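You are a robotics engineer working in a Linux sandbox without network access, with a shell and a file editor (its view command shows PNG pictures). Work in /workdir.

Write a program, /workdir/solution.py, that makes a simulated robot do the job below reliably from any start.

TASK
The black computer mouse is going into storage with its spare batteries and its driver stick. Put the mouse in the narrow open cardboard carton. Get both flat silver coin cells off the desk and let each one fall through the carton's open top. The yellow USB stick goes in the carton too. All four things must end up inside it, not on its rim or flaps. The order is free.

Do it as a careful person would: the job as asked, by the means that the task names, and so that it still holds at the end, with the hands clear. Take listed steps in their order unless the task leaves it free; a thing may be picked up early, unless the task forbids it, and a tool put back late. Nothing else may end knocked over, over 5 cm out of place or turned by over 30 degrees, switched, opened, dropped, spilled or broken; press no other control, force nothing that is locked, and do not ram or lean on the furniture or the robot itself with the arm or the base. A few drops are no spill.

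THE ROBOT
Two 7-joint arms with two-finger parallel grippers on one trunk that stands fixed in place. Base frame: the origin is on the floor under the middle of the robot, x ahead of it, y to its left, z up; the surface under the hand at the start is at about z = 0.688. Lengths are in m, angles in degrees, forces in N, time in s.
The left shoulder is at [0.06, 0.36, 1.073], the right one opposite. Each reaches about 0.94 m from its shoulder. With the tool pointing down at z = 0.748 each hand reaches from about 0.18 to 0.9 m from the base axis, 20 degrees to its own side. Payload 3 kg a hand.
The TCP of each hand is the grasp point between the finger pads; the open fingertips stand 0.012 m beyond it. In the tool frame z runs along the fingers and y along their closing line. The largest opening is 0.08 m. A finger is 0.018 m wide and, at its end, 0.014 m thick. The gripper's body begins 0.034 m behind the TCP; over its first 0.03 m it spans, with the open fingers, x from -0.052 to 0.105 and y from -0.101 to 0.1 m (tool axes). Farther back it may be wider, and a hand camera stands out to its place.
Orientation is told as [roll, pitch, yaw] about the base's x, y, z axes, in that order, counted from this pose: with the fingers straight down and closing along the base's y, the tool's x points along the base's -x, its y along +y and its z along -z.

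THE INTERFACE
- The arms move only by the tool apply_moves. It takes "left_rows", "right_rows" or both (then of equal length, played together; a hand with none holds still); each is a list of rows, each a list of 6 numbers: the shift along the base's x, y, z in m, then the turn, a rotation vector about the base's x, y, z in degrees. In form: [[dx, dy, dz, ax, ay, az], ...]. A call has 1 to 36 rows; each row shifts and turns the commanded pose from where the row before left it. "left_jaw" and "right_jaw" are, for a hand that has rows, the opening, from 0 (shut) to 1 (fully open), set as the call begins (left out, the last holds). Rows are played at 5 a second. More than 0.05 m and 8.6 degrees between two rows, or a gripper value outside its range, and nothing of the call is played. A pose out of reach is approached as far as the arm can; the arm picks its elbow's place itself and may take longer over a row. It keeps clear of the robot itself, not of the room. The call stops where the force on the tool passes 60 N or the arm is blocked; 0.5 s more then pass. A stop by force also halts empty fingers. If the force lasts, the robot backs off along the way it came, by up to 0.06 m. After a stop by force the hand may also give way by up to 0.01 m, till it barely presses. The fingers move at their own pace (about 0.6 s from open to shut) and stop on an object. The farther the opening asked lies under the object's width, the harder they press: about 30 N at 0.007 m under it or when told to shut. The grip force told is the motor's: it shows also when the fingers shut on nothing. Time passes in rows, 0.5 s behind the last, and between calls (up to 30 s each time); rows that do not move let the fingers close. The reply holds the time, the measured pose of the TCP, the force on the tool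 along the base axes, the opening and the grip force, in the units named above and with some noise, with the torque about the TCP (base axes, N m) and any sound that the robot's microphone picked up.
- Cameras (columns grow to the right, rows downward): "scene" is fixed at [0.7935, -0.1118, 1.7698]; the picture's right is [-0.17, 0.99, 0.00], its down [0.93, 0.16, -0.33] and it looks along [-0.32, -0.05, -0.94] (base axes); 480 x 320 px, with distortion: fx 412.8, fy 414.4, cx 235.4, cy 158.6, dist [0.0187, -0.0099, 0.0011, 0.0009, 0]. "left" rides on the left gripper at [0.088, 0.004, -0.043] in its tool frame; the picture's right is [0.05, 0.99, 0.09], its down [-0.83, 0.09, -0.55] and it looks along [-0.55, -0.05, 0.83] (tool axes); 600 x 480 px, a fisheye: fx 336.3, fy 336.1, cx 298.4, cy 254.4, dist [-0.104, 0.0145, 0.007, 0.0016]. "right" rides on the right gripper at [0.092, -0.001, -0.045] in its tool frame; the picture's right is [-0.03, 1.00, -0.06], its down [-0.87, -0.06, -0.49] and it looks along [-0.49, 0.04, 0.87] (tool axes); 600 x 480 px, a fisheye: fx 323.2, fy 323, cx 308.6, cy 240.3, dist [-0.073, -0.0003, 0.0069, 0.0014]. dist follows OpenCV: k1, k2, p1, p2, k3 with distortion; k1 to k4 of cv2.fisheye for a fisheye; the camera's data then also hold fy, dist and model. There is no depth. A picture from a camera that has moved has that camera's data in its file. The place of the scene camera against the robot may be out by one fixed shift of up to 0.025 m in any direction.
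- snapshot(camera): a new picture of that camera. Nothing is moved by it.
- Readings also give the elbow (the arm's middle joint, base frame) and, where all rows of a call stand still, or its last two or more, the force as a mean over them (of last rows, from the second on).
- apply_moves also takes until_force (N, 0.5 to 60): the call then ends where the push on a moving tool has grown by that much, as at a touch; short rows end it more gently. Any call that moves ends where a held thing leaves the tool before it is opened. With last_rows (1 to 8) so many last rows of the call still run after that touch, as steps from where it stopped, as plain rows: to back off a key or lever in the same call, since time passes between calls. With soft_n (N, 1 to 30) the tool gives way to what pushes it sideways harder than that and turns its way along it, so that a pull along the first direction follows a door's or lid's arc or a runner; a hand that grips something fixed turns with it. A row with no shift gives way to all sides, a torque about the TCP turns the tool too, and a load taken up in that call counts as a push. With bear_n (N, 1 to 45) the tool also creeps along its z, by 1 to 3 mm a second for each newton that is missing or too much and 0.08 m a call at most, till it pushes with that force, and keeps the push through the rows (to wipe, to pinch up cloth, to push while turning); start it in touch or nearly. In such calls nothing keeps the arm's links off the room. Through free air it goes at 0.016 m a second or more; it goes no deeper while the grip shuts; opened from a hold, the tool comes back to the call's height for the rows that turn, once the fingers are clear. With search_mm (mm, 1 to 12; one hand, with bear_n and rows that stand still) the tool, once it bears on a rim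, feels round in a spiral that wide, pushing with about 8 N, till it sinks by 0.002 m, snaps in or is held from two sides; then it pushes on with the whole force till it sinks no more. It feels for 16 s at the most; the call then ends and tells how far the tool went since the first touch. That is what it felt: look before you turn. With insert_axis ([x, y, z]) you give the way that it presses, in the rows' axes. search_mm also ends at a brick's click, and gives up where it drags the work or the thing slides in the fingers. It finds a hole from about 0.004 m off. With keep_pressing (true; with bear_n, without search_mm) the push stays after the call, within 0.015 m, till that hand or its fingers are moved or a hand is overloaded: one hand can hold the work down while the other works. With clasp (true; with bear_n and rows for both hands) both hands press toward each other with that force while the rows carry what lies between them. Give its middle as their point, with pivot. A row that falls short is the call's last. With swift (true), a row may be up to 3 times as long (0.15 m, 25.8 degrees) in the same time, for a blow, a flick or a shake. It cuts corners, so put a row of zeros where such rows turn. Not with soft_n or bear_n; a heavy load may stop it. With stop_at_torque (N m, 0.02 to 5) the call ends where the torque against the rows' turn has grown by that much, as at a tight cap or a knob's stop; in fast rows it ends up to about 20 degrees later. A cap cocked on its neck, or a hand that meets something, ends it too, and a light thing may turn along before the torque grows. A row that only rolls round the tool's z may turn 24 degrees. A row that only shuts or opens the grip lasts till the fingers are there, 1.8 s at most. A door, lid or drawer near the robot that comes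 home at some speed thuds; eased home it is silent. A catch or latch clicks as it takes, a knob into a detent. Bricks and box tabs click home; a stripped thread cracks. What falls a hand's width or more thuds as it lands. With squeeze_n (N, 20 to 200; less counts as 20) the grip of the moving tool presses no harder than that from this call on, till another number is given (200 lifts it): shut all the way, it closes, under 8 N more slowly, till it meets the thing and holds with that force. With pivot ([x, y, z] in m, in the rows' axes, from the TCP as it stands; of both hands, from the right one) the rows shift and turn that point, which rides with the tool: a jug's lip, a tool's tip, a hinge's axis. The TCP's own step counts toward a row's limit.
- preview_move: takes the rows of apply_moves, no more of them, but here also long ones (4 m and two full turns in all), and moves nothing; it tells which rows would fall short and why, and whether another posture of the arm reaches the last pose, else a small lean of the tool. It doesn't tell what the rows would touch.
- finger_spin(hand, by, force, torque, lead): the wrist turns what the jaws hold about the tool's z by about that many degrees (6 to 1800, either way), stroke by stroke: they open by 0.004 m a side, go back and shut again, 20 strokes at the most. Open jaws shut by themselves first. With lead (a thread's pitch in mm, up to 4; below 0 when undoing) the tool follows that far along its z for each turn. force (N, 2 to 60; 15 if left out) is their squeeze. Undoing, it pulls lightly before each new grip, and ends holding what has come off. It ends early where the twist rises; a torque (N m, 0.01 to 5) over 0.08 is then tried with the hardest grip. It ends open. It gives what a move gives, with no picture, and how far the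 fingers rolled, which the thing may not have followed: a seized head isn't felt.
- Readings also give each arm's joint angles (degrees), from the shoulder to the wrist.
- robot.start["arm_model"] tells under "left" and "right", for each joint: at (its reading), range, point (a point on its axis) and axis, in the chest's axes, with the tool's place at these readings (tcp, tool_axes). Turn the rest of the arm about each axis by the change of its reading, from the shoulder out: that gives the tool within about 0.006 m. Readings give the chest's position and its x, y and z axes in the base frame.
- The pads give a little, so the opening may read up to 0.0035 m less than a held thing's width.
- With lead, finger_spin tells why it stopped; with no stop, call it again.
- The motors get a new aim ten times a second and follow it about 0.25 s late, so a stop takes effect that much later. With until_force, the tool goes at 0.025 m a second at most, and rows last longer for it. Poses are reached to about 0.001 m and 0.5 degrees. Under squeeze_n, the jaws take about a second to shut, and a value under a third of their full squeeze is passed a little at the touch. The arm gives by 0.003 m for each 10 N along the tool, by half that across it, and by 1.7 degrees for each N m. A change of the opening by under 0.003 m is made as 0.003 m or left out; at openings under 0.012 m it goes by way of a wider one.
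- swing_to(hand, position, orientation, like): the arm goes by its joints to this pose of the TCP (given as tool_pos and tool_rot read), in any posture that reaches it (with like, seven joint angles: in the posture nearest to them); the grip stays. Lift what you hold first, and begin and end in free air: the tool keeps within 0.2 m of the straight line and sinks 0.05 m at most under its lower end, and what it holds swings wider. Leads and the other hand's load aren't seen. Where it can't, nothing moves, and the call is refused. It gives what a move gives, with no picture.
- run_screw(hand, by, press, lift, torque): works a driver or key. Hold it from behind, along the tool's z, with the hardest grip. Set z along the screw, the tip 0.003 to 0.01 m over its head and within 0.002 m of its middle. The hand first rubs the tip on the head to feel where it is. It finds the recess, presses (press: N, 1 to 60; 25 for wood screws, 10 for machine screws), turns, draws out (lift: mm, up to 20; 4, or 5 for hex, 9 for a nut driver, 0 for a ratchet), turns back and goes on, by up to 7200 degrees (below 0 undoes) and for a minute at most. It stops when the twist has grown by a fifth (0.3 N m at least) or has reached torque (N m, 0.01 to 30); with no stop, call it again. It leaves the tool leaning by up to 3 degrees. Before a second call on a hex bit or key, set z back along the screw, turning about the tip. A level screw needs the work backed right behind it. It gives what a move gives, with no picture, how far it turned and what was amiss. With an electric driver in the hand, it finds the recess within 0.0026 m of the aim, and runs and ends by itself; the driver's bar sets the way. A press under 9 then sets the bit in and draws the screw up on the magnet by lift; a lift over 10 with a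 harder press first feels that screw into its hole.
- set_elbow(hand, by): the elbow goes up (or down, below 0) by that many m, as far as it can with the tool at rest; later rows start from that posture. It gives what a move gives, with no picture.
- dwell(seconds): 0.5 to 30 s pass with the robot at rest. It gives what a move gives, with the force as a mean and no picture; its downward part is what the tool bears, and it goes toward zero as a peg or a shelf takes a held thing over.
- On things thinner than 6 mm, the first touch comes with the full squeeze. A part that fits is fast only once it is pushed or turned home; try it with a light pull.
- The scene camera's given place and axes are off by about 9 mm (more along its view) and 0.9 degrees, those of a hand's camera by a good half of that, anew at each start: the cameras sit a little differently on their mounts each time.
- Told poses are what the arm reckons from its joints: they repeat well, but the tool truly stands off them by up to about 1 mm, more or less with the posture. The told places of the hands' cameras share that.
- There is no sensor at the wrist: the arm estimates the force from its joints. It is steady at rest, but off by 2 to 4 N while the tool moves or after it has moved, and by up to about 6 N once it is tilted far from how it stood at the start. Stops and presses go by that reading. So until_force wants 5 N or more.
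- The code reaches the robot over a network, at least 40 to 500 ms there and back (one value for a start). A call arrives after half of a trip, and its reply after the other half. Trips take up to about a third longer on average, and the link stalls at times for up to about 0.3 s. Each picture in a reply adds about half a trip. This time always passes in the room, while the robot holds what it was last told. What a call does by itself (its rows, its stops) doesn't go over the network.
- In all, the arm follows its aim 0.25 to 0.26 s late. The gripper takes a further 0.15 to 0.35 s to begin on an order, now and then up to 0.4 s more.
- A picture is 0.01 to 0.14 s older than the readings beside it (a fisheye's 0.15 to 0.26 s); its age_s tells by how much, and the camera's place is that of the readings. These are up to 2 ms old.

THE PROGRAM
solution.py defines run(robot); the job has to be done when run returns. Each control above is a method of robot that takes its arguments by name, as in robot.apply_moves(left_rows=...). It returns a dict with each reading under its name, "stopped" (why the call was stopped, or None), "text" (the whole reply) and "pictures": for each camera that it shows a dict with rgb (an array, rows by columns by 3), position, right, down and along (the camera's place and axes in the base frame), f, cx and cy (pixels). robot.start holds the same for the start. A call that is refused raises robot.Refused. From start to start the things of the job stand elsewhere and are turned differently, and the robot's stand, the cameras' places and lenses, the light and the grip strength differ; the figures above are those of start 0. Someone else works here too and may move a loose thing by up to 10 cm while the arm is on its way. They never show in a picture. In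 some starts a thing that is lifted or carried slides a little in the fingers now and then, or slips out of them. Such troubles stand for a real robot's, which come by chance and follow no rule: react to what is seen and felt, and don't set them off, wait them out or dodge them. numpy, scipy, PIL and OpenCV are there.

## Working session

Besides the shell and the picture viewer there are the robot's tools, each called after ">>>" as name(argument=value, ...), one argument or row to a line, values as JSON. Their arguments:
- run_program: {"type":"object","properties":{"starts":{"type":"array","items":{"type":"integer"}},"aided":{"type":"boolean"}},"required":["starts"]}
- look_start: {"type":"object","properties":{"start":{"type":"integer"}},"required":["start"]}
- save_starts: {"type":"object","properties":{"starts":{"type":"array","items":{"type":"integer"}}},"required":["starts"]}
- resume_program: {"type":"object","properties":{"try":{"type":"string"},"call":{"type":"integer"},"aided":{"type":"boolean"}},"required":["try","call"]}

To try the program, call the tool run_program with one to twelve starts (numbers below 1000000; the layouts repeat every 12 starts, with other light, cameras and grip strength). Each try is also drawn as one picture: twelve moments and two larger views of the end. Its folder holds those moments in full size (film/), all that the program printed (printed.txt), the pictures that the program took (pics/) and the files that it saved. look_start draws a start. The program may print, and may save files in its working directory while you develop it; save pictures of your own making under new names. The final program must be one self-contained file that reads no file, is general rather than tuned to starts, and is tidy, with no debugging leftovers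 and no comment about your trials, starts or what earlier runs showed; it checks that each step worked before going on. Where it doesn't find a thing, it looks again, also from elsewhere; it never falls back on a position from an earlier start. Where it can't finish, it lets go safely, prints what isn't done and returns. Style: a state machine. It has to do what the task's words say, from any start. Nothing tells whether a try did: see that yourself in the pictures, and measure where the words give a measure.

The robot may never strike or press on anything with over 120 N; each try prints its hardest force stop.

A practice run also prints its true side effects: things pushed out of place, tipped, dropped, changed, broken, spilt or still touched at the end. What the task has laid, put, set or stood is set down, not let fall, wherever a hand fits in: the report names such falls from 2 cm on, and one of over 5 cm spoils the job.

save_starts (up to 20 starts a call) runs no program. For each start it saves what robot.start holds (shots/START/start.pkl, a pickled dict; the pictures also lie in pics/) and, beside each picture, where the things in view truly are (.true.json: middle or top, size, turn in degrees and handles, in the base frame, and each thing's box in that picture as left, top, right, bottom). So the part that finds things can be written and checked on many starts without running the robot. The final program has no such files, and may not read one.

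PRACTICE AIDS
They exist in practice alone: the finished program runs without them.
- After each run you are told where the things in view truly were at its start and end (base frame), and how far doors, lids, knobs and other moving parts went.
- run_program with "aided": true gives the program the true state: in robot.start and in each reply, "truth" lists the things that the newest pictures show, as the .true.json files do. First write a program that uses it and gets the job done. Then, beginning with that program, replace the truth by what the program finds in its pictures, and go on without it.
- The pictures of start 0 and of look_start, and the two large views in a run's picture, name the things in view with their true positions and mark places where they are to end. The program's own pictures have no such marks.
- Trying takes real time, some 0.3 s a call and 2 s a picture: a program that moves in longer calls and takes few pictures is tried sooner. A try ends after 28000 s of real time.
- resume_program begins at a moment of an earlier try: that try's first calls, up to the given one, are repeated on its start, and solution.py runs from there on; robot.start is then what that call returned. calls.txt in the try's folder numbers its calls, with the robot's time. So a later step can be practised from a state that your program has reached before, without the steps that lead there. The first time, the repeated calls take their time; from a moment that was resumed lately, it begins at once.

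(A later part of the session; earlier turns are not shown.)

>>> run_program(
  starts=[7,2,3,11],
  aided=true,
)

```text
start 7: the program ran to its end; ended at 2801 s after 1676 calls; force stops 0; side effects: none; picture: runs/015_start7/film.png
truly, at the start (base frame, m): mouse middle [0.599, -0.653, 0.797], turned -82.0 degrees; open game pad carton middle [0.867, -0.008, 0.883], turned -14.0 degrees; old coin cell middle [0.608, 0.098, 0.778], turned -44.0 degrees; coin cell middle [0.632, -0.012, 0.778], turned 10.0 degrees; usb stick middle [0.646, -0.072, 0.781], turned 2.0 degrees; front keyboard left alt key middle [0.566, -0.262, 0.804], slid to -0.0 (shut 0.0, open 0.004); front keyboard space key middle [0.575, -0.335, 0.805], slid to -0.0 (shut 0.0, open 0.004); front keyboard system key middle [0.563, -0.237, 0.804], slid to -0.0 (shut 0.0, open 0.004); front keyboard c key middle [0.589, -0.291, 0.804], slid to -0.0 (shut 0.0, open 0.004); front keyboard x key middle [0.587, -0.271, 0.804], slid to -0.0 (shut 0.0, open 0.004); front keyboard v key middle [0.592, -0.311, 0.804], slid to -0.0 (shut 0.0, open 0.004); front keyboard z key middle [0.584, -0.252, 0.804], slid to -0.0 (shut 0.0, open 0.004); front keyboard b key middle [0.594, -0.33, 0.804], slid to -0.0 (shut 0.0, open 0.004); front keyboard left control key middle [0.559, -0.213, 0.804], slid to -0.0 (shut 0.0, open 0.004); front keyboard n key middle [0.596, -0.35, 0.804], slid to -0.0 (shut 0.0, open 0.004); front keyboard left shift key middle [0.58, -0.22, 0.804], slid to -0.0 (shut 0.0, open 0.004)
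truly, at the end (base frame, m): mouse middle [0.863, -0.018, 0.811], turned 70.0 degrees; open game pad carton middle [0.849, -0.014, 0.883], turned -31.0 degrees; old coin cell middle [0.764, 0.028, 0.778], turned -104.0 degrees; coin cell middle [0.746, 0.038, 0.778], turned 166.0 degrees; usb stick middle [0.733, 0.017, 0.781], turned -108.0 degrees
truly, parts that move: front keyboard left alt key slides from 0 (shut) to 4 (open) mm: -0 at the start, -0 to -0 on the way, -0 at the end; front keyboard space key slides from 0 (shut) to 4 (open) mm: -0 at the start, -0 to -0 on the way, -0 at the end; front keyboard system key slides from 0 (shut) to 4 (open) mm: -0 at the start, -0 to -0 on the way, -0 at the end; front keyboard c key slides from 0 (shut) to 4 (open) mm: -0 at the start, -0 to -0 on the way, -0 at the end; front keyboard x key slides from 0 (shut) to 4 (open) mm: -0 at the start, -0 to -0 on the way, -0 at the end; front keyboard v key slides from 0 (shut) to 4 (open) mm: -0 at the start, -0 to -0 on the way, -0 at the end; front keyboard z key slides from 0 (shut) to 4 (open) mm: -0 at the start, -0 to -0 on the way, -0 at the end; front keyboard b key slides from 0 (shut) to 4 (open) mm: -0 at the start, -0 to -0 on the way, -0 at the end
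release: the coin cell slipped out of the fingers
pick: the coin cell slipped out of the fingers
pick: the coin cell slipped out of the fingers
pick: the coin cell slipped out of the fingers
release: the coin cell slipped out of the fingers
release: the coin cell slipped out of the fingers
release: the coin cell slipped out of the fingers
pick: the coin cell is no longer where it was
pick: the USB stick slipped out of the fingers
pick: the coin cell slipped out of the fingers
pick: the coin cell slipped out of the fingers
pick: the left hand finds no free way to the coin cell
pick: the USB stick is no longer where it was
release: the coin cell slipped out of the fingers
release: the coin cell slipped out of the fingers
pick: the left hand finds no free way to the coin cell
pick: the left hand finds no free way to the USB stick
pick: the left hand finds no free way to the coin cell
pick: the left hand finds no free way to the USB stick
pick: the left hand finds no free way to the coin cell
pick: the left hand finds no free way to the USB stick
pick: the left hand finds no free way to the coin cell
pick: the left hand finds no free way to the USB stick
pick: the left hand finds no free way to the coin cell
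pick: the left hand finds no free way to the USB stick
pick: the left hand finds no free way to the coin cell
pick: the left hand finds no free way to the USB stick
pick: the left hand finds no free way to the coin cell
pick: the USB stick is no longer where it was
pick: the USB stick is no longer where it was
Not done: 1 USB stick is not in the carton.

start 2: the program ran to its end; ended at 1211 s after 735 calls; force stops 0; side effects: none; picture: runs/015_start2/film.png
truly, at the start (base frame, m): mouse middle [0.676, -0.359, 0.818], turned -78.0 degrees; open game pad carton middle [0.798, 0.316, 0.908], turned 127.0 degrees; old coin cell middle [0.704, 0.246, 0.799], turned -166.0 degrees; coin cell middle [0.561, 0.3, 0.799], turned -136.0 degrees; usb stick middle [0.661, 0.241, 0.802], turned -157.0 degrees
truly, at the end (base frame, m): mouse middle [0.811, 0.296, 0.855], turned -52.0 degrees; open game pad carton middle [0.803, 0.318, 0.908], turned 128.0 degrees; usb stick middle [0.784, 0.365, 0.806], turned -7.0 degrees; microphone gain knob middle [0.611, -0.505, 1.041], turned to 0.0 degrees (shut 0.0, open 240.0); microphone middle [0.61, -0.5, 0.991], turned to -0.1 degrees (shut -20.0, open 30.0); microphone light button middle [0.579, -0.546, 0.988], slid to -0.0 (shut 0.0, open 0.002); microphone mute button middle [0.584, -0.562, 0.991], slid to -0.0 (shut 0.0, open 0.002)
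truly, parts that move: microphone gain knob turns from 0 (shut) to 240 (open) degrees: 0 at the start, 0 to 0 on the way, 0 at the end; microphone turns from -20 (shut) to 30 (open) degrees: -0.1 at the start, -0.1 to -0.1 on the way, -0.1 at the end; microphone light button slides from 0 (shut) to 2 (open) mm: -0 at the start, -0 to -0 on the way, -0 at the end; microphone mute button slides from 0 (shut) to 2 (open) mm: -0 at the start, -0 to -0 on the way, -0 at the end; front keyboard system key slides from 0 (shut) to 4 (open) mm: -0 at the start, -0 to -0 on the way, -0 at the end; front keyboard left alt key slides from 0 (shut) to 4 (open) mm: -0 at the start, -0 to -0 on the way, -0 at the end; front keyboard left control key slides from 0 (shut) to 4 (open) mm: -0 at the start, -0 to -0 on the way, -0 at the end; front keyboard z key slides from 0 (shut) to 4 (open) mm: -0 at the start, -0 to -0 on the way, -0 at the end
pick: the coin cell is no longer where it was
pick: the left hand finds no free way to the coin cell
pick: the coin cell is no longer where it was
pick: the left hand finds no free way to the coin cell
pick: the coin cell is no longer where it was
pick: the left hand finds no free way to the coin cell
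pick: the left hand finds no free way to the coin cell
pick: the coin cell is no longer where it was
pick: the left hand finds no free way to the coin cell
pick: the coin cell is no longer where it was
pick: the coin cell is no longer where it was
pick: the left hand finds no free way to the coin cell
pick: the coin cell is no longer where it was
pick: the coin cell is no longer where it was
pick: the left hand finds no free way to the coin cell
pick: the left hand finds no free way to the coin cell
pick: the coin cell is no longer where it was
pick: the left hand finds no free way to the coin cell
pick: the left hand finds no free way to the coin cell
pick: the coin cell is no longer where it was
Not done: 1 coin cell is not in the carton.

start 3: the program ran to its end; ended at 575 s after 343 calls; force stops 0; side effects: none; picture: runs/015_start3/film.png
truly, at the start (base frame, m): mouse middle [0.519, -0.329, 0.805], turned -77.0 degrees; open game pad carton middle [0.69, 0.49, 0.892], turned 87.0 degrees; old coin cell middle [0.423, 0.28, 0.786], turned -80.0 degrees; coin cell middle [0.427, 0.21, 0.786], turned 10.0 degrees; usb stick middle [0.493, 0.266, 0.788], turned 123.0 degrees
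truly, at the end (base frame, m): mouse middle [0.692, 0.513, 0.839], turned -102.0 degrees; open game pad carton middle [0.694, 0.493, 0.892], turned 83.0 degrees; coin cell middle [0.673, 0.485, 0.797], turned -31.0 degrees; usb stick middle [0.678, 0.489, 0.791], turned -7.0 degrees; microphone gain knob middle [0.455, -0.474, 1.024], turned to 0.0 degrees (shut 0.0, open 240.0); microphone middle [0.454, -0.469, 0.975], turned to -0.1 degrees (shut -20.0, open 30.0); microphone light button middle [0.424, -0.514, 0.972], slid to -0.0 (shut 0.0, open 0.002); microphone mute button middle [0.429, -0.53, 0.975], slid to -0.0 (shut 0.0, open 0.002)
truly, parts that move: microphone gain knob turns from 0 (shut) to 240 (open) degrees: 0 at the start, 0 to 0 on the way, 0 at the end; microphone turns from -20 (shut) to 30 (open) degrees: -0.1 at the start, -0.1 to -0.1 on the way, -0.1 at the end; microphone arm upper link turns from -5 (shut) to 70 (open) degrees: 0 at the start, 0 to 0 on the way, 0 at the end; microphone light button slides from 0 (shut) to 2 (open) mm: -0 at the start, -0 to -0 on the way, -0 at the end; microphone mute button slides from 0 (shut) to 2 (open) mm: -0 at the start, -0 to -0 on the way, -0 at the end; monitor screen turns from -4 (shut) to 16 (open) degrees: -0.1 at the start, -0.1 to -0.1 on the way, -0.1 at the end; front keyboard backtick key slides from 0 (shut) to 4 (open) mm: -0 at the start, -0 to -0 on the way, -0 at the end; rear keyboard left control key slides from 0 (shut) to 4 (open) mm: -0 at the start, -0 to -0 on the way, -0 at the end
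search: the left hand fell short of its aim (out of reach)
release: the mouse has shifted in the fingers
pick: the right hand finds no free way to the mouse
inspect: the right hand fell short of its aim (out of reach)
inspect: the right hand fell short of its aim (out of reach)
inspect: the right hand fell short of its aim (out of reach)
inspect: the right hand fell short of its aim (out of reach)
inspect: the right hand fell short of its aim (out of reach)
inspect: the right hand fell short of its aim (out of reach)
inspect: the right hand fell short of its aim (out of reach)
inspect: the right hand fell short of its aim (out of reach)
Not done: 1 mouse is not in the carton.

start 11: the program ran to its end; ended at 1153 s after 610 calls; force stops 0; side effects: none; picture: runs/015_start11/film.png
truly, at the start (base frame, m): mouse middle [0.583, -0.618, 0.79], turned -88.0 degrees; open game pad carton middle [0.889, -0.015, 0.876], turned -5.0 degrees; old coin cell middle [0.638, 0.108, 0.771], turned 68.0 degrees; coin cell middle [0.782, 0.118, 0.771], turned -62.0 degrees; usb stick middle [0.68, -0.037, 0.774], turned -51.0 degrees
truly, at the end (base frame, m): mouse middle [0.889, -0.011, 0.824], turned 173.0 degrees; open game pad carton middle [0.895, -0.016, 0.876], turned -6.0 degrees; old coin cell middle [0.638, 0.108, 0.771], turned 68.0 degrees; coin cell middle [0.788, -0.013, 0.78], turned -37.0 degrees; usb stick middle [0.781, -0.008, 0.774], turned 84.0 degrees; microphone gain knob middle [0.495, -0.747, 1.006], turned to 0.0 degrees (shut 0.0, open 240.0)
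truly, parts that move: microphone gain knob turns from 0 (shut) to 240 (open) degrees: 0 at the start, 0 to 0 on the way, 0 at the end; microphone turns from -20 (shut) to 30 (open) degrees: -0 at the start, -0 to -0 on the way, -0 at the end; battery tester test button slides from 0 (shut) to 2 (open) mm: -0 at the start, -0 to -0 on the way, -0 at the end; rear keyboard left control key slides from 0 (shut) to 4 (open) mm: -0 at the start, -0 to -0 on the way, -0 at the end; front keyboard escape key slides from 0 (shut) to 4 (open) mm: -0 at the start, -0 to -0 on the way, -0 at the end; front keyboard backtick key slides from 0 (shut) to 4 (open) mm: -0 at the start, -0 to -0 on the way, -0 at the end; front keyboard tab key slides from 0 (shut) to 4 (open) mm: -0 at the start, -0 to -0 on the way, -0 at the end; front keyboard caps lock key slides from 0 (shut) to 4 (open) mm: -0 at the start, -0 to -0 on the way, -0 at the end
pick: the left hand finds no free way to the coin cell
pick: the left hand finds no free way to the coin cell
pick: the left hand finds no free way to the coin cell
pick: the left hand finds no free way to the coin cell
pick: the USB stick is no longer where it was
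pick: the left hand finds no free way to the coin cell
pick: the USB stick is no longer where it was
pick: the left hand finds no free way to the coin cell
pick: the USB stick is no longer where it was
pick: the left hand finds no free way to the coin cell
pick: the left hand finds no free way to the coin cell
pick: the left hand finds no free way to the coin cell
pick: the USB stick is no longer where it was
pick: the left hand finds no free way to the coin cell
pick: the USB stick is no longer where it was
pick: the left hand finds no free way to the coin cell
pick: the USB stick is no longer where it was
pick: the left hand finds no free way to the coin cell
pick: the USB stick is no longer where it was
pick: the left hand finds no free way to the coin cell
pick: the left hand finds no free way to the coin cell
pick: the USB stick is no longer where it was
pick: the left hand finds no free way to the coin cell
pick: the USB stick is no longer where it was
pick: the left hand finds no free way to the coin cell
pick: the left hand finds no free way to the coin cell
pick: the left hand finds no free way to the coin cell
pick: the USB stick is no longer where it was
pick: the left hand finds no free way to the coin cell
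pick: the left hand finds no free way to the coin cell
release: the left hand fell short of its aim (stopped in row 21 (left hand): the force on the tool changed by as much as was asked; the commanded pose now lies on the row's line, as far along as the tool got)
release: the left hand fell short of its aim (stopped in row 20 (left hand): the force on the tool changed by as much as was asked; the commanded pose now lies on the row's line, as far along as the tool got)
Not done: 1 USB stick is not in the carton.
Not done: 2 coin cell is not in the carton.
```

```bash
cd /workdir && ls && ls dev dev/src runs && wc -l dev/src/*.py
```

```text
dev
pics
runs
shots
solution.py
start0
dev:
a.png
aid.py
b.png
build.sh
cache
cam0.py
crop.py
data.py
dev.sh
e1.py
e2.py
ed.py
lg.sh
lib0.py
log.py
m_left.png
m_right.png
m_scene.png
mont.py
sol.py
src
src_v1
sum.sh
t.py
t_cal.py
t_car.py
t_in.py
tr.py

dev/src:
00_head.py
05_body.py
10_camera.py
20_carton.py
28_find.py
30_room.py
40_hand.py
45_place.py
50_job.py

runs:
002_start0
003_start0
004_start0
004_start1
004_start10
004_start11
004_start2
004_start3
004_start4
004_start5
004_start6
004_start7
004_start8
004_start9
005_start0
006_start4
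006_start7
007_start0
008_start1
008_start2
008_start7
008_start8
009_start7
010_start0
010_start7
011_start7
012_start7
013_start7
014_start0
015_start11
015_start2
015_start3
015_start7
   85 dev/src/00_head.py
  128 dev/src/05_body.py
  206 dev/src/10_camera.py
  274 dev/src/20_carton.py
  161 dev/src/28_find.py
  208 dev/src/30_room.py
  128 dev/src/40_hand.py
  228 dev/src/45_place.py
  275 dev/src/50_job.py
 1693 total
```

```bash
cd /workdir && cat dev/src/00_head.py dev/src/05_body.py dev/src/10_camera.py
```

```text
"""Packs the mouse, both coin cells and the USB stick into the open carton."""
import copy
import itertools
from collections import Counter, namedtuple
from enum import Enum, auto

import cv2
import numpy as np
from scipy import ndimage, sparse
from scipy.optimize import least_squares, minimize
from scipy.sparse.csgraph import connected_components
from scipy.spatial import ConvexHull, cKDTree
from scipy.spatial.transform import Rotation

HANDS = ("left", "right")
X, Y, Z = np.eye(3)
TOOL_DOWN = np.diag([-1.0, 1.0, -1.0])


# ---------------------------------------------------------------- geometry

def unit(v):
    v = np.asarray(v, float)
    return v / (np.linalg.norm(v, axis=-1, keepdims=True) + 1e-12)


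def turn(axis, degrees):
    return Rotation.from_rotvec(unit(axis) * degrees, degrees=True).as_matrix()


def heading(v):
    return float(np.degrees(np.arctan2(v[1], v[0])))


def level(degrees):
    """The level unit vector with this heading."""
    return np.array([np.cos(np.radians(degrees)), np.sin(np.radians(degrees)), 0.0])


def wrap(degrees, period=360.0):
    return (degrees + period / 2) % period - period / 2


def gap(a, b):
    """Distance between two places, seen from above."""
    return float(np.hypot(a[0] - b[0], a[1] - b[1]))


class Pose:
    """A rigid frame: the columns of R are its axes, p is its origin."""

    def __init__(self, p=(0, 0, 0), R=None):
        self.p = np.array(p, float)
        self.R = np.eye(3) if R is None else np.array(R, float)

    def __matmul__(self, other):
        return Pose(self.p + self.R @ other.p, self.R @ other.R)

    def inverse(self):
        return Pose(-self.p @ self.R, self.R.T)

    def out(self, points):
        return np.asarray(points, float) @ self.R.T + self.p

    def into(self, points):
        return (np.asarray(points, float) - self.p) @ self.R

    def shifted(self, d):
        return Pose(self.p + d, self.R)

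    def at_height(self, z):
        return Pose([self.p[0], self.p[1], z], self.R)

    def nudged(self, step):
        """Moved by a shift and a rotation vector (radians), both in its own axes."""
        return self @ Pose(step[:3], Rotation.from_rotvec(step[3:6]).as_matrix())

    def step_to(self, other):
        """Shift and rotation vector (degrees) in base axes that lead to the other pose."""
        return np.r_[other.p - self.p, Rotation.from_matrix(other.R @ self.R.T).as_rotvec(degrees=True)]

    def stepped(self, step):
        return Pose(self.p + step[:3], Rotation.from_rotvec(step[3:], degrees=True).as_matrix() @ self.R)


# ---------------------------------------------------------------- the robot's shape

MAX_OPENING = 0.08
TIP = 0.0124            # fingertips beyond the TCP
PAD_HALF = 0.009        # half the width of a finger
FINGER_BOXES = 6
VISIBLE_BOXES = 7       # fingers and palm: the boxes that the hand's own camera can see


def hand_boxes(opening, lens):
    """The hand as boxes (low corner, high corner) in the tool frame, with its camera's lens at that place."""
    inner = opening / 2
    boxes = []
    for half_x, y0, y1, z0, z1 in ((PAD_HALF, 0.0, 0.015, -0.007, TIP), (0.0105, 0.002, 0.021, -0.016, -0.007),
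                                   (0.0105, 0.006, 0.0265, -0.036, -0.016)):
        boxes.append(([-half_x, inner + y0, z0], [half_x, inner + y1, z1]))
        boxes.append(([-half_x, -inner - y1, z0], [half_x, -inner - y0, z1]))
    boxes += [([-0.022, -0.102, -0.09], [0.022, 0.102, -0.034]),       # palm
              ([-0.034, -0.104, -0.145], [0.034, 0.104, -0.09]),       # back of the hand
              ([-0.053, -0.019, -0.087], [-0.022, 0.019, -0.043]),     # block opposite the camera
              ([0.022, -0.014, -0.1], [0.062, 0.014, -0.074]),         # the camera's bracket and its housing
              ([0.062, -0.014, -0.09], [0.09, 0.014, -0.06]),
              (lens + [-0.016, -0.02, -0.035], lens + [0.003, 0.02, 0.0]),
              (lens + [0.003, -0.02, -0.035], lens + [0.025, 0.02, -0.013])]
    return np.array(boxes)


def box_corners(low, high):
    return np.array(list(itertools.product(*zip(low, high))))


def box_edges(low, high):
    """Points along the four edges of a box that run in x."""
    corners = box_corners(low, high)
    return np.linspace(corners[:4], corners[4:], 9).reshape(-1, 3)


def box_faces(low, high):
    """The outlines of a box's six faces, finely enough divided for a fisheye."""
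    corners = box_corners(low, high)
    t = np.linspace(0, 1, 12, endpoint=False)[None, :, None]
    for face in ((0, 1, 3, 2), (4, 5, 7, 6), (0, 1, 5, 4), (2, 3, 7, 6), (0, 2, 6, 4), (1, 3, 7, 5)):
        a = corners[list(face)]
        yield (a[:, None] * (1 - t) + np.roll(a, -1, 0)[:, None] * t).reshape(-1, 3)


class Kinematics:
    """The model of one arm. Postures are rows of seven joint angles in degrees."""

    SEED = np.array([0.0, 25.0, 0.0, 100.0, 0.0, 60.0, 0.0])

    def __init__(self, model, chest):
        self.at, self.range = np.array(model["at"], float), np.array(model["range"], float)
        self.points, self.axes = chest.out(model["point"]), unit(model["axis"]) @ chest.R.T
        self.tool = chest @ Pose(model["tcp"], Rotation.from_matrix(np.transpose(model["tool_axes"])).as_matrix())
        self.shoulder = self.points[0]

    def chain(self, postures):
        """For each posture: the joints' places and axes, and the tool's place and axes."""
        R, shift = np.tile(np.eye(3), (len(postures), 1, 1)), np.zeros((len(postures), 3))
        points, axes = [], []
        for point, axis, change in zip(self.points, self.axes, (postures - self.at).T):
            points.append(R @ point + shift)
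            axes.append(R @ axis)
            R = R @ Rotation.from_rotvec(np.outer(change, axis), degrees=True).as_matrix()
            shift = points[-1] - R @ point
        return np.stack(points, 1), np.stack(axes, 1), R @ self.tool.p + shift, R @ self.tool.R

    def poses(self, postures):
        return [Pose(p, R) for p, R in zip(*self.chain(postures)[2:])]

    def solve(self, poses, swivels):
        """Postures that reach the poses with the elbow's axis tilted by the swivels (degrees).

        Also gives by how many degrees each keeps off the joint limits; below zero it fails."""
        p, R = np.array([pose.p for pose in poses]), np.array([pose.R for pose in poses])
        q = np.tile(self.SEED, (len(p), 1))
        q[:, 0] = np.degrees(np.arctan2(*(p - self.shoulder).T[1::-1])) * np.sign(self.axes[0, 2])
        _, axes, _, now = self.chain(q)
        q[:, 6] = (Rotation.from_matrix(R @ now.transpose(0, 2, 1)).as_rotvec(degrees=True) * axes[:, 6]).sum(1)
        for _ in range(22):
            points, axes, tcp, now = self.chain(q)
            error = np.c_[3 * (p - tcp), Rotation.from_matrix(R @ now.transpose(0, 2, 1)).as_rotvec(),
                          np.sin(np.radians(swivels)) - axes[:, 3, 2]]
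            tilt = np.cross(axes, axes[:, 3:4])[..., 2:] * (np.arange(7) < 3)[:, None]
            J = np.concatenate([3 * np.cross(axes, tcp[:, None] - points), axes, tilt], 2)
            step = np.linalg.solve(J @ J.transpose(0, 2, 1) + 1e-3 * np.eye(7), J @ error[..., None])[..., 0]
            q += np.degrees(step) / np.maximum(1, np.abs(step).max(1, keepdims=True) / 0.4)
            q[:, :6] = np.clip(q[:, :6], *self.range[:6].T)
        middle = self.range[6].mean()
        q[:, 6] = middle + wrap(q[:, 6] - middle)
        room = np.minimum(q - self.range[:, 0], self.range[:, 1] - q).min(1)
        return q, np.where(np.abs(error[:, :6]).max(1) < 0.002, room, -1.0)

    def ways(self, start, end):
        """Chains of postures from one to another: with the tool on a line, twisting either way, and by joints."""
        _, axes, p, R = self.chain(np.array([start, end]))
        swivels = np.degrees(np.arcsin(axes[:, 3, 2]))
        hinge = np.cross(*R[:, :, 2])
        tilt = np.degrees(np.arctan2(np.linalg.norm(hinge), np.dot(*R[:, :, 2])))
        least = heading(R[1, :, 0] @ turn(hinge, tilt) @ R[0])
        for twist in (least, least - np.copysign(360, least)):
            count = 2 + int(max(np.linalg.norm(p[1] - p[0]) / 0.3, tilt / 45, abs(twist) / 60, np.ptp(swivels) / 30))
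            poses = [Pose(p[0] + share * (p[1] - p[0]), turn(hinge, share * tilt) @ R[0] @ turn(Z, share * twist))
                     for share in np.linspace(0, 1, count)]
            postures, spare = self.solve(poses, np.linspace(*swivels, count))
            postures[[0, -1]] = start, end
            if spare[1:-1].min(initial=1) > 0 and np.abs(np.diff(postures[:, 3:], axis=0)).max() < 100:
                yield postures
        yield np.linspace(start, end, 2 + int(np.abs(end - start).max() / 60))

    def links(self, postures):
        """The arm from the elbow to the flange as balls: their centres for each posture, and their radii."""
        points, axes, tcp, R = self.chain(postures)
        elbow, wrist, back = points[:, 3], points[:, 4], -R[:, :, 2]
        forearm = axes[:, 4] * np.sign(self.axes[4] @ (self.points[4] - self.points[3]))
        side = -axes[:, 5]
        centres, radii = [], []
        for a, b, radius, count in ((tcp + 0.14 * back, tcp + 0.235 * back, 0.048, 4),
                                    (wrist, wrist + 0.085 * side, 0.052, 3),
                                    (wrist + 0.1 * side, wrist - 0.17 * forearm + 0.075 * side, 0.037, 6),
                                    (wrist - 0.2 * forearm, wrist - 0.33 * forearm, 0.066, 4),
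                                    (elbow - 0.05 * axes[:, 3], elbow + 0.05 * axes[:, 3], 0.07, 2)):
            centres += list(np.linspace(a, b, count))
            radii += [radius] * count
        return np.stack(centres, 1), np.array(radii)


# ---------------------------------------------------------------- cameras

def bilinear(image, uv):
    """Values of an image at pixel places of any shape (..., 2); zero outside."""
    flat = np.asarray(uv, np.float32).reshape(-1, 2)
    rows = max(1, -(-len(flat) // 1024))
    grid = np.zeros((rows * 1024, 2), np.float32)
    grid[:len(flat)] = flat
    values = cv2.remap(image, grid.reshape(rows, 1024, 2), None, cv2.INTER_LINEAR)
    return values.reshape((-1,) + image.shape[2:])[:len(flat)].reshape(np.shape(uv)[:-1] + image.shape[2:])


def plane_grid(centre, half, cell, z):
    """Points of a level square patch; rows run along x and columns along y."""
    steps = np.arange(-round(half / cell), round(half / cell) + 1) * cell
    x, y = np.meshgrid(centre[0] + steps, centre[1] + steps, indexing="ij")
    return np.stack([x, y, np.full_like(x, z)], -1)


class View:
    """One fisheye picture from a hand camera, with its told and its corrected pose."""

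    def __init__(self, hand, picture, tool, opening):
        self.hand, self.tool, self.opening = hand, tool, opening
        self.rgb = np.ascontiguousarray(picture["rgb"], np.uint8)
        u, _, vt = np.linalg.svd(np.array([picture["right"], picture["down"], picture["along"]], float).T)
        self.told = self.pose = Pose(picture["position"], u @ vt)
        self.focal = np.array([picture["f"], picture.get("fy", picture["f"])], float)
        self.centre = np.array([picture["cx"], picture["cy"]], float)
        self.dist = np.r_[np.array(picture.get("dist", []), float), np.zeros(5)]
        self.fisheye = picture.get("model") == "fisheye"
        self.lit = self._image_circle()
        self.features = None
        self.set_pose(self.told)
        self.white = self._white()

    def _white(self):
        """The colour of the light, plain surfaces in the picture."""
        pixels = self.rgb[::4, ::4][self.lit[::4, ::4]].astype(np.float32)
        palest = np.argsort(pixels.min(1))
        return np.median(pixels[palest[int(0.8 * len(pixels)):int(0.95 * len(pixels))]], 0) + 1

    def _image_circle(self):
        rows, cols = np.indices(self.rgb.shape[:2])
        radius = np.hypot(cols - self.centre[0], rows - self.centre[1]).astype(int)
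        bright = cv2.blur(self.rgb, (3, 3)).max(axis=2) > 25
        share = np.bincount(radius.ravel(), bright.ravel()) / np.maximum(np.bincount(radius.ravel()), 1)
        return radius < np.max(np.flatnonzero(share > 0.05), initial=250) - 5

    def set_pose(self, pose):
        """Takes a corrected pose and masks out the camera's own hand."""
        self.pose = pose
        own = np.zeros(self.rgb.shape[:2], np.uint8)
        for low, high in hand_boxes(self.opening, self.tool.into(pose.p))[:VISIBLE_BOXES]:
            for face in box_faces(low - 0.002, high + 0.002):
                cv2.fillPoly(own, [np.round(self.project(self.tool.out(face))).astype(np.int32)], 1)
        self.valid = (self.lit & (own == 0)).astype(np.float32)
        self.valid[[0, 1, -2, -1], :] = self.valid[:, [0, 1, -2, -1]] = 0

    def without(self, points):
        """A copy that is blind where the hull of these points stands in the way."""
        masked = copy.copy(self)
        hull = cv2.convexHull(np.round(self.project(points)).astype(np.int32))
        masked.valid = cv2.polylines(cv2.fillConvexPoly(self.valid.copy(), hull, 0), [hull], True, 0, 2)
        return masked

    def _radius(self, angle):
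        if self.fisheye:
            return angle * np.polyval(np.r_[self.dist[3::-1], 1], np.minimum(angle, 1.35) ** 2)
        tangent = np.tan(np.minimum(angle, 1.4))
        return tangent * np.polyval(np.r_[self.dist[[4, 1, 0]], 1], np.minimum(tangent, 1.3) ** 2)

    def project(self, points):
        q = self.pose.into(points)
        off_axis = np.hypot(q[..., 0], q[..., 1]) + 1e-12
        scale = self._radius(np.arctan2(off_axis, q[..., 2])) / off_axis
        return q[..., :2] * scale[..., None] * self.focal + self.centre

    def local_rays(self, uv):
        m = (np.asarray(uv, float) - self.centre) / self.focal
        radius = np.linalg.norm(m, axis=-1, keepdims=True) + 1e-12
        table = np.linspace(0, 1.4, 700)
        angle = np.interp(radius, self._radius(table), table)
        return np.concatenate([m * np.sin(angle) / radius, np.cos(angle)], -1)

    def sees(self, points):
        return bilinear(self.valid, self.project(points)) > 0.99

    def colours(self, points):
        """The colours at these places and whether the picture shows them."""
        uv = self.project(points)
        return bilinear(self.rgb, uv), bilinear(self.valid, uv) > 0.99

    def find_features(self, z):
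        """Upright SIFT features of the picture as it would look from straight above."""
        drop = self.pose.p[2] - z
        cell = drop / 330
        grid = plane_grid(self.pose.p + 0.6 * drop * self.pose.R[:, 2], 1.2 * drop, cell, z)
        rgb, seen = self.colours(grid)
        grey = (255 * (cv2.cvtColor(rgb, cv2.COLOR_RGB2GRAY) / 255) ** 0.7).astype(np.uint8)
        sift = cv2.SIFT_create(2000, contrastThreshold=0.015)
        found = sift.detect(grey, cv2.erode(seen.astype(np.uint8), np.ones((15, 15), np.uint8)))
        upright = [cv2.KeyPoint(x, y, size, 0, 0, octave) for (x, y), size, octave
                   in sorted({(k.pt, k.size, k.octave) for k in found if k.size < 14})]
        if len(upright) < 10:
            return
        upright, descriptors = sift.compute(grey, upright)
        places = grid[0, 0] + cell * np.array([[k.pt[1] - 0.25, k.pt[0] - 0.25, 0] for k in upright])
        self.features = (unit(self.pose.into(places)), descriptors)


class Survey:
    """Matches features between views to find the cameras' mounting errors and a point cloud."""

    MOUNT_SIGMA = np.array([0.005] * 3 + [0.009] * 3)
    VIEW_SIGMA = np.array([0.0003] * 3 + [0.0005] * 3)

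    def __init__(self):
        self.views, self.matches = [], []
        self.mount = {hand: np.zeros(6) for hand in HANDS}
        self.cloud = np.zeros((0, 3))

    def correct(self, view):
        view.set_pose(view.told.nudged(self.mount[view.hand]))
        return view

    def add(self, view, z):
        view.find_features(z)
        if view.features is None:
            return
        for i, other in enumerate(self.views):
            pairs = self._match(other, view)
            if len(pairs) >= 8:
                self.matches.append((i, len(self.views), pairs))
        self.views.append(view)

    @staticmethod
    def _match(a, b):
        base = b.pose.p - a.pose.p
        if np.linalg.norm(base) < 0.02:
            return []
        da, db = (np.sqrt(v.features[1] / (v.features[1].sum(1, keepdims=True) + 1)) for v in (a, b))
        distance = np.sqrt(np.maximum(2 - 2 * da @ db.T, 0))
        i, j = np.arange(len(da)), distance.argmin(1)
        good = (distance[i, j] < 0.8 * np.partition(distance, 1, axis=1)[:, 1]) & (distance.argmin(0)[j] == i)
        ray_a, ray_b = a.features[0] @ a.pose.R.T, b.features[0][j] @ b.pose.R.T
        good &= np.abs((unit(np.cross(base, ray_a)) * ray_b).sum(1)) < 0.09
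        return np.c_[i, j][good]

    def _tracks(self):
        """For each observation of a matched feature: its track, its view and its ray."""
        first = np.cumsum([0] + [len(v.features[0]) for v in self.views])
        links = np.vstack([pairs + [first[i], first[j]] for i, j, pairs in self.matches])
        graph = sparse.coo_matrix((np.ones(len(links)), links.T), shape=(first[-1],) * 2)
        track = connected_components(graph, directed=False)[1]
        view = np.repeat(np.arange(len(self.views)), np.diff(first))
        size = np.bincount(track)
        distinct = np.bincount(np.unique(np.c_[track, view], axis=0)[:, 0])
        keep = ((size > 1) & (size == distinct))[track]
        rays = np.vstack([v.features[0] for v in self.views])
        return np.unique(track[keep], return_inverse=True)[1], view[keep], rays[keep]

    def adjust(self):
        """Robust bundle adjustment of both mounts and of a small error for each view."""
        if not self.matches:
            return
        track, view, local = self._tracks()
        count, n = len(self.views), len(track)
        owner = np.eye(2)[[HANDS.index(v.hand) for v in self.views]]
        spread = np.kron(np.c_[owner, np.eye(count)], np.eye(6))
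        prior = 1 / np.r_[np.tile(self.MOUNT_SIGMA, 2), np.tile(self.VIEW_SIGMA, count)] ** 2
        state = np.r_[self.mount["left"], self.mount["right"], np.zeros(6 * count)]
        gather = sparse.csr_matrix((np.ones(n), (track, np.arange(n))))
        weight = np.ones(n)
        for tolerance in (12, 8, 5, 3, 2, 1.2, 0.8, 0.8, 0.8):
            poses = [v.told.nudged(e) for v, e in zip(self.views, (spread @ state).reshape(-1, 6))]
            R, p = np.array([q.R for q in poses])[view], np.array([q.p for q in poses])[view]
            ray = np.einsum("nij,nj->ni", R, local)
            across = np.eye(3) - ray[:, :, None] * ray[:, None, :]
            for _ in range(2):
                block = across * weight[:, None, None]
                inverse = np.linalg.inv((gather @ block.reshape(n, 9)).reshape(-1, 3, 3) + 1e-9 * np.eye(3))
                points = np.einsum("nij,nj->ni", inverse, gather @ np.einsum("nij,nj->ni", block, p))
                depth = ((points[track] - p) * ray).sum(1)
                miss = np.einsum("nij,nj->ni", across, points[track] - p)
                pixels_per_m = 330 / np.clip(depth, 0.08, 3)
                error = np.where((depth > 0.08) & (depth < 3), np.linalg.norm(miss, axis=1) * pixels_per_m, 100)
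                used, weight = weight, pixels_per_m ** 2 / (1 + (error / tolerance) ** 2) ** 2
            root = np.sqrt(used)[:, None, None]
            spin = np.cross(ray[:, :, None], R, axis=1) * depth[:, None, None]
            by_view = sparse.bsr_matrix((np.concatenate([-across @ R, spin], 2) * root, view, np.arange(n + 1)),
                                        shape=(3 * n, 6 * count))
            by_point = sparse.bsr_matrix((across * root, track, np.arange(n + 1)))
            mixed = by_point.T @ by_view
            inverse = sparse.bsr_matrix((inverse, np.arange(len(points)), np.arange(len(points) + 1)))
            reduced = (by_view.T @ by_view).toarray() - (mixed.T @ inverse @ mixed).toarray()
            slope = spread.T @ (by_view.T @ (miss * root[:, 0]).ravel()) + prior * state
            state -= np.linalg.solve(spread.T @ reduced @ spread + np.diag(prior), slope)
        self.mount = {"left": state[:6], "right": state[6:12]}
        for v, e in zip(self.views, (spread @ state).reshape(-1, 6)):
            v.set_pose(v.told.nudged(e))
        seen = gather @ np.ones(n)
        parallax = 1 - np.linalg.norm(gather @ ray, axis=1) / seen
        self.cloud = points[(seen >= 3) & (gather @ (error > 1.0) == 0) & (parallax > 0.004)]
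```

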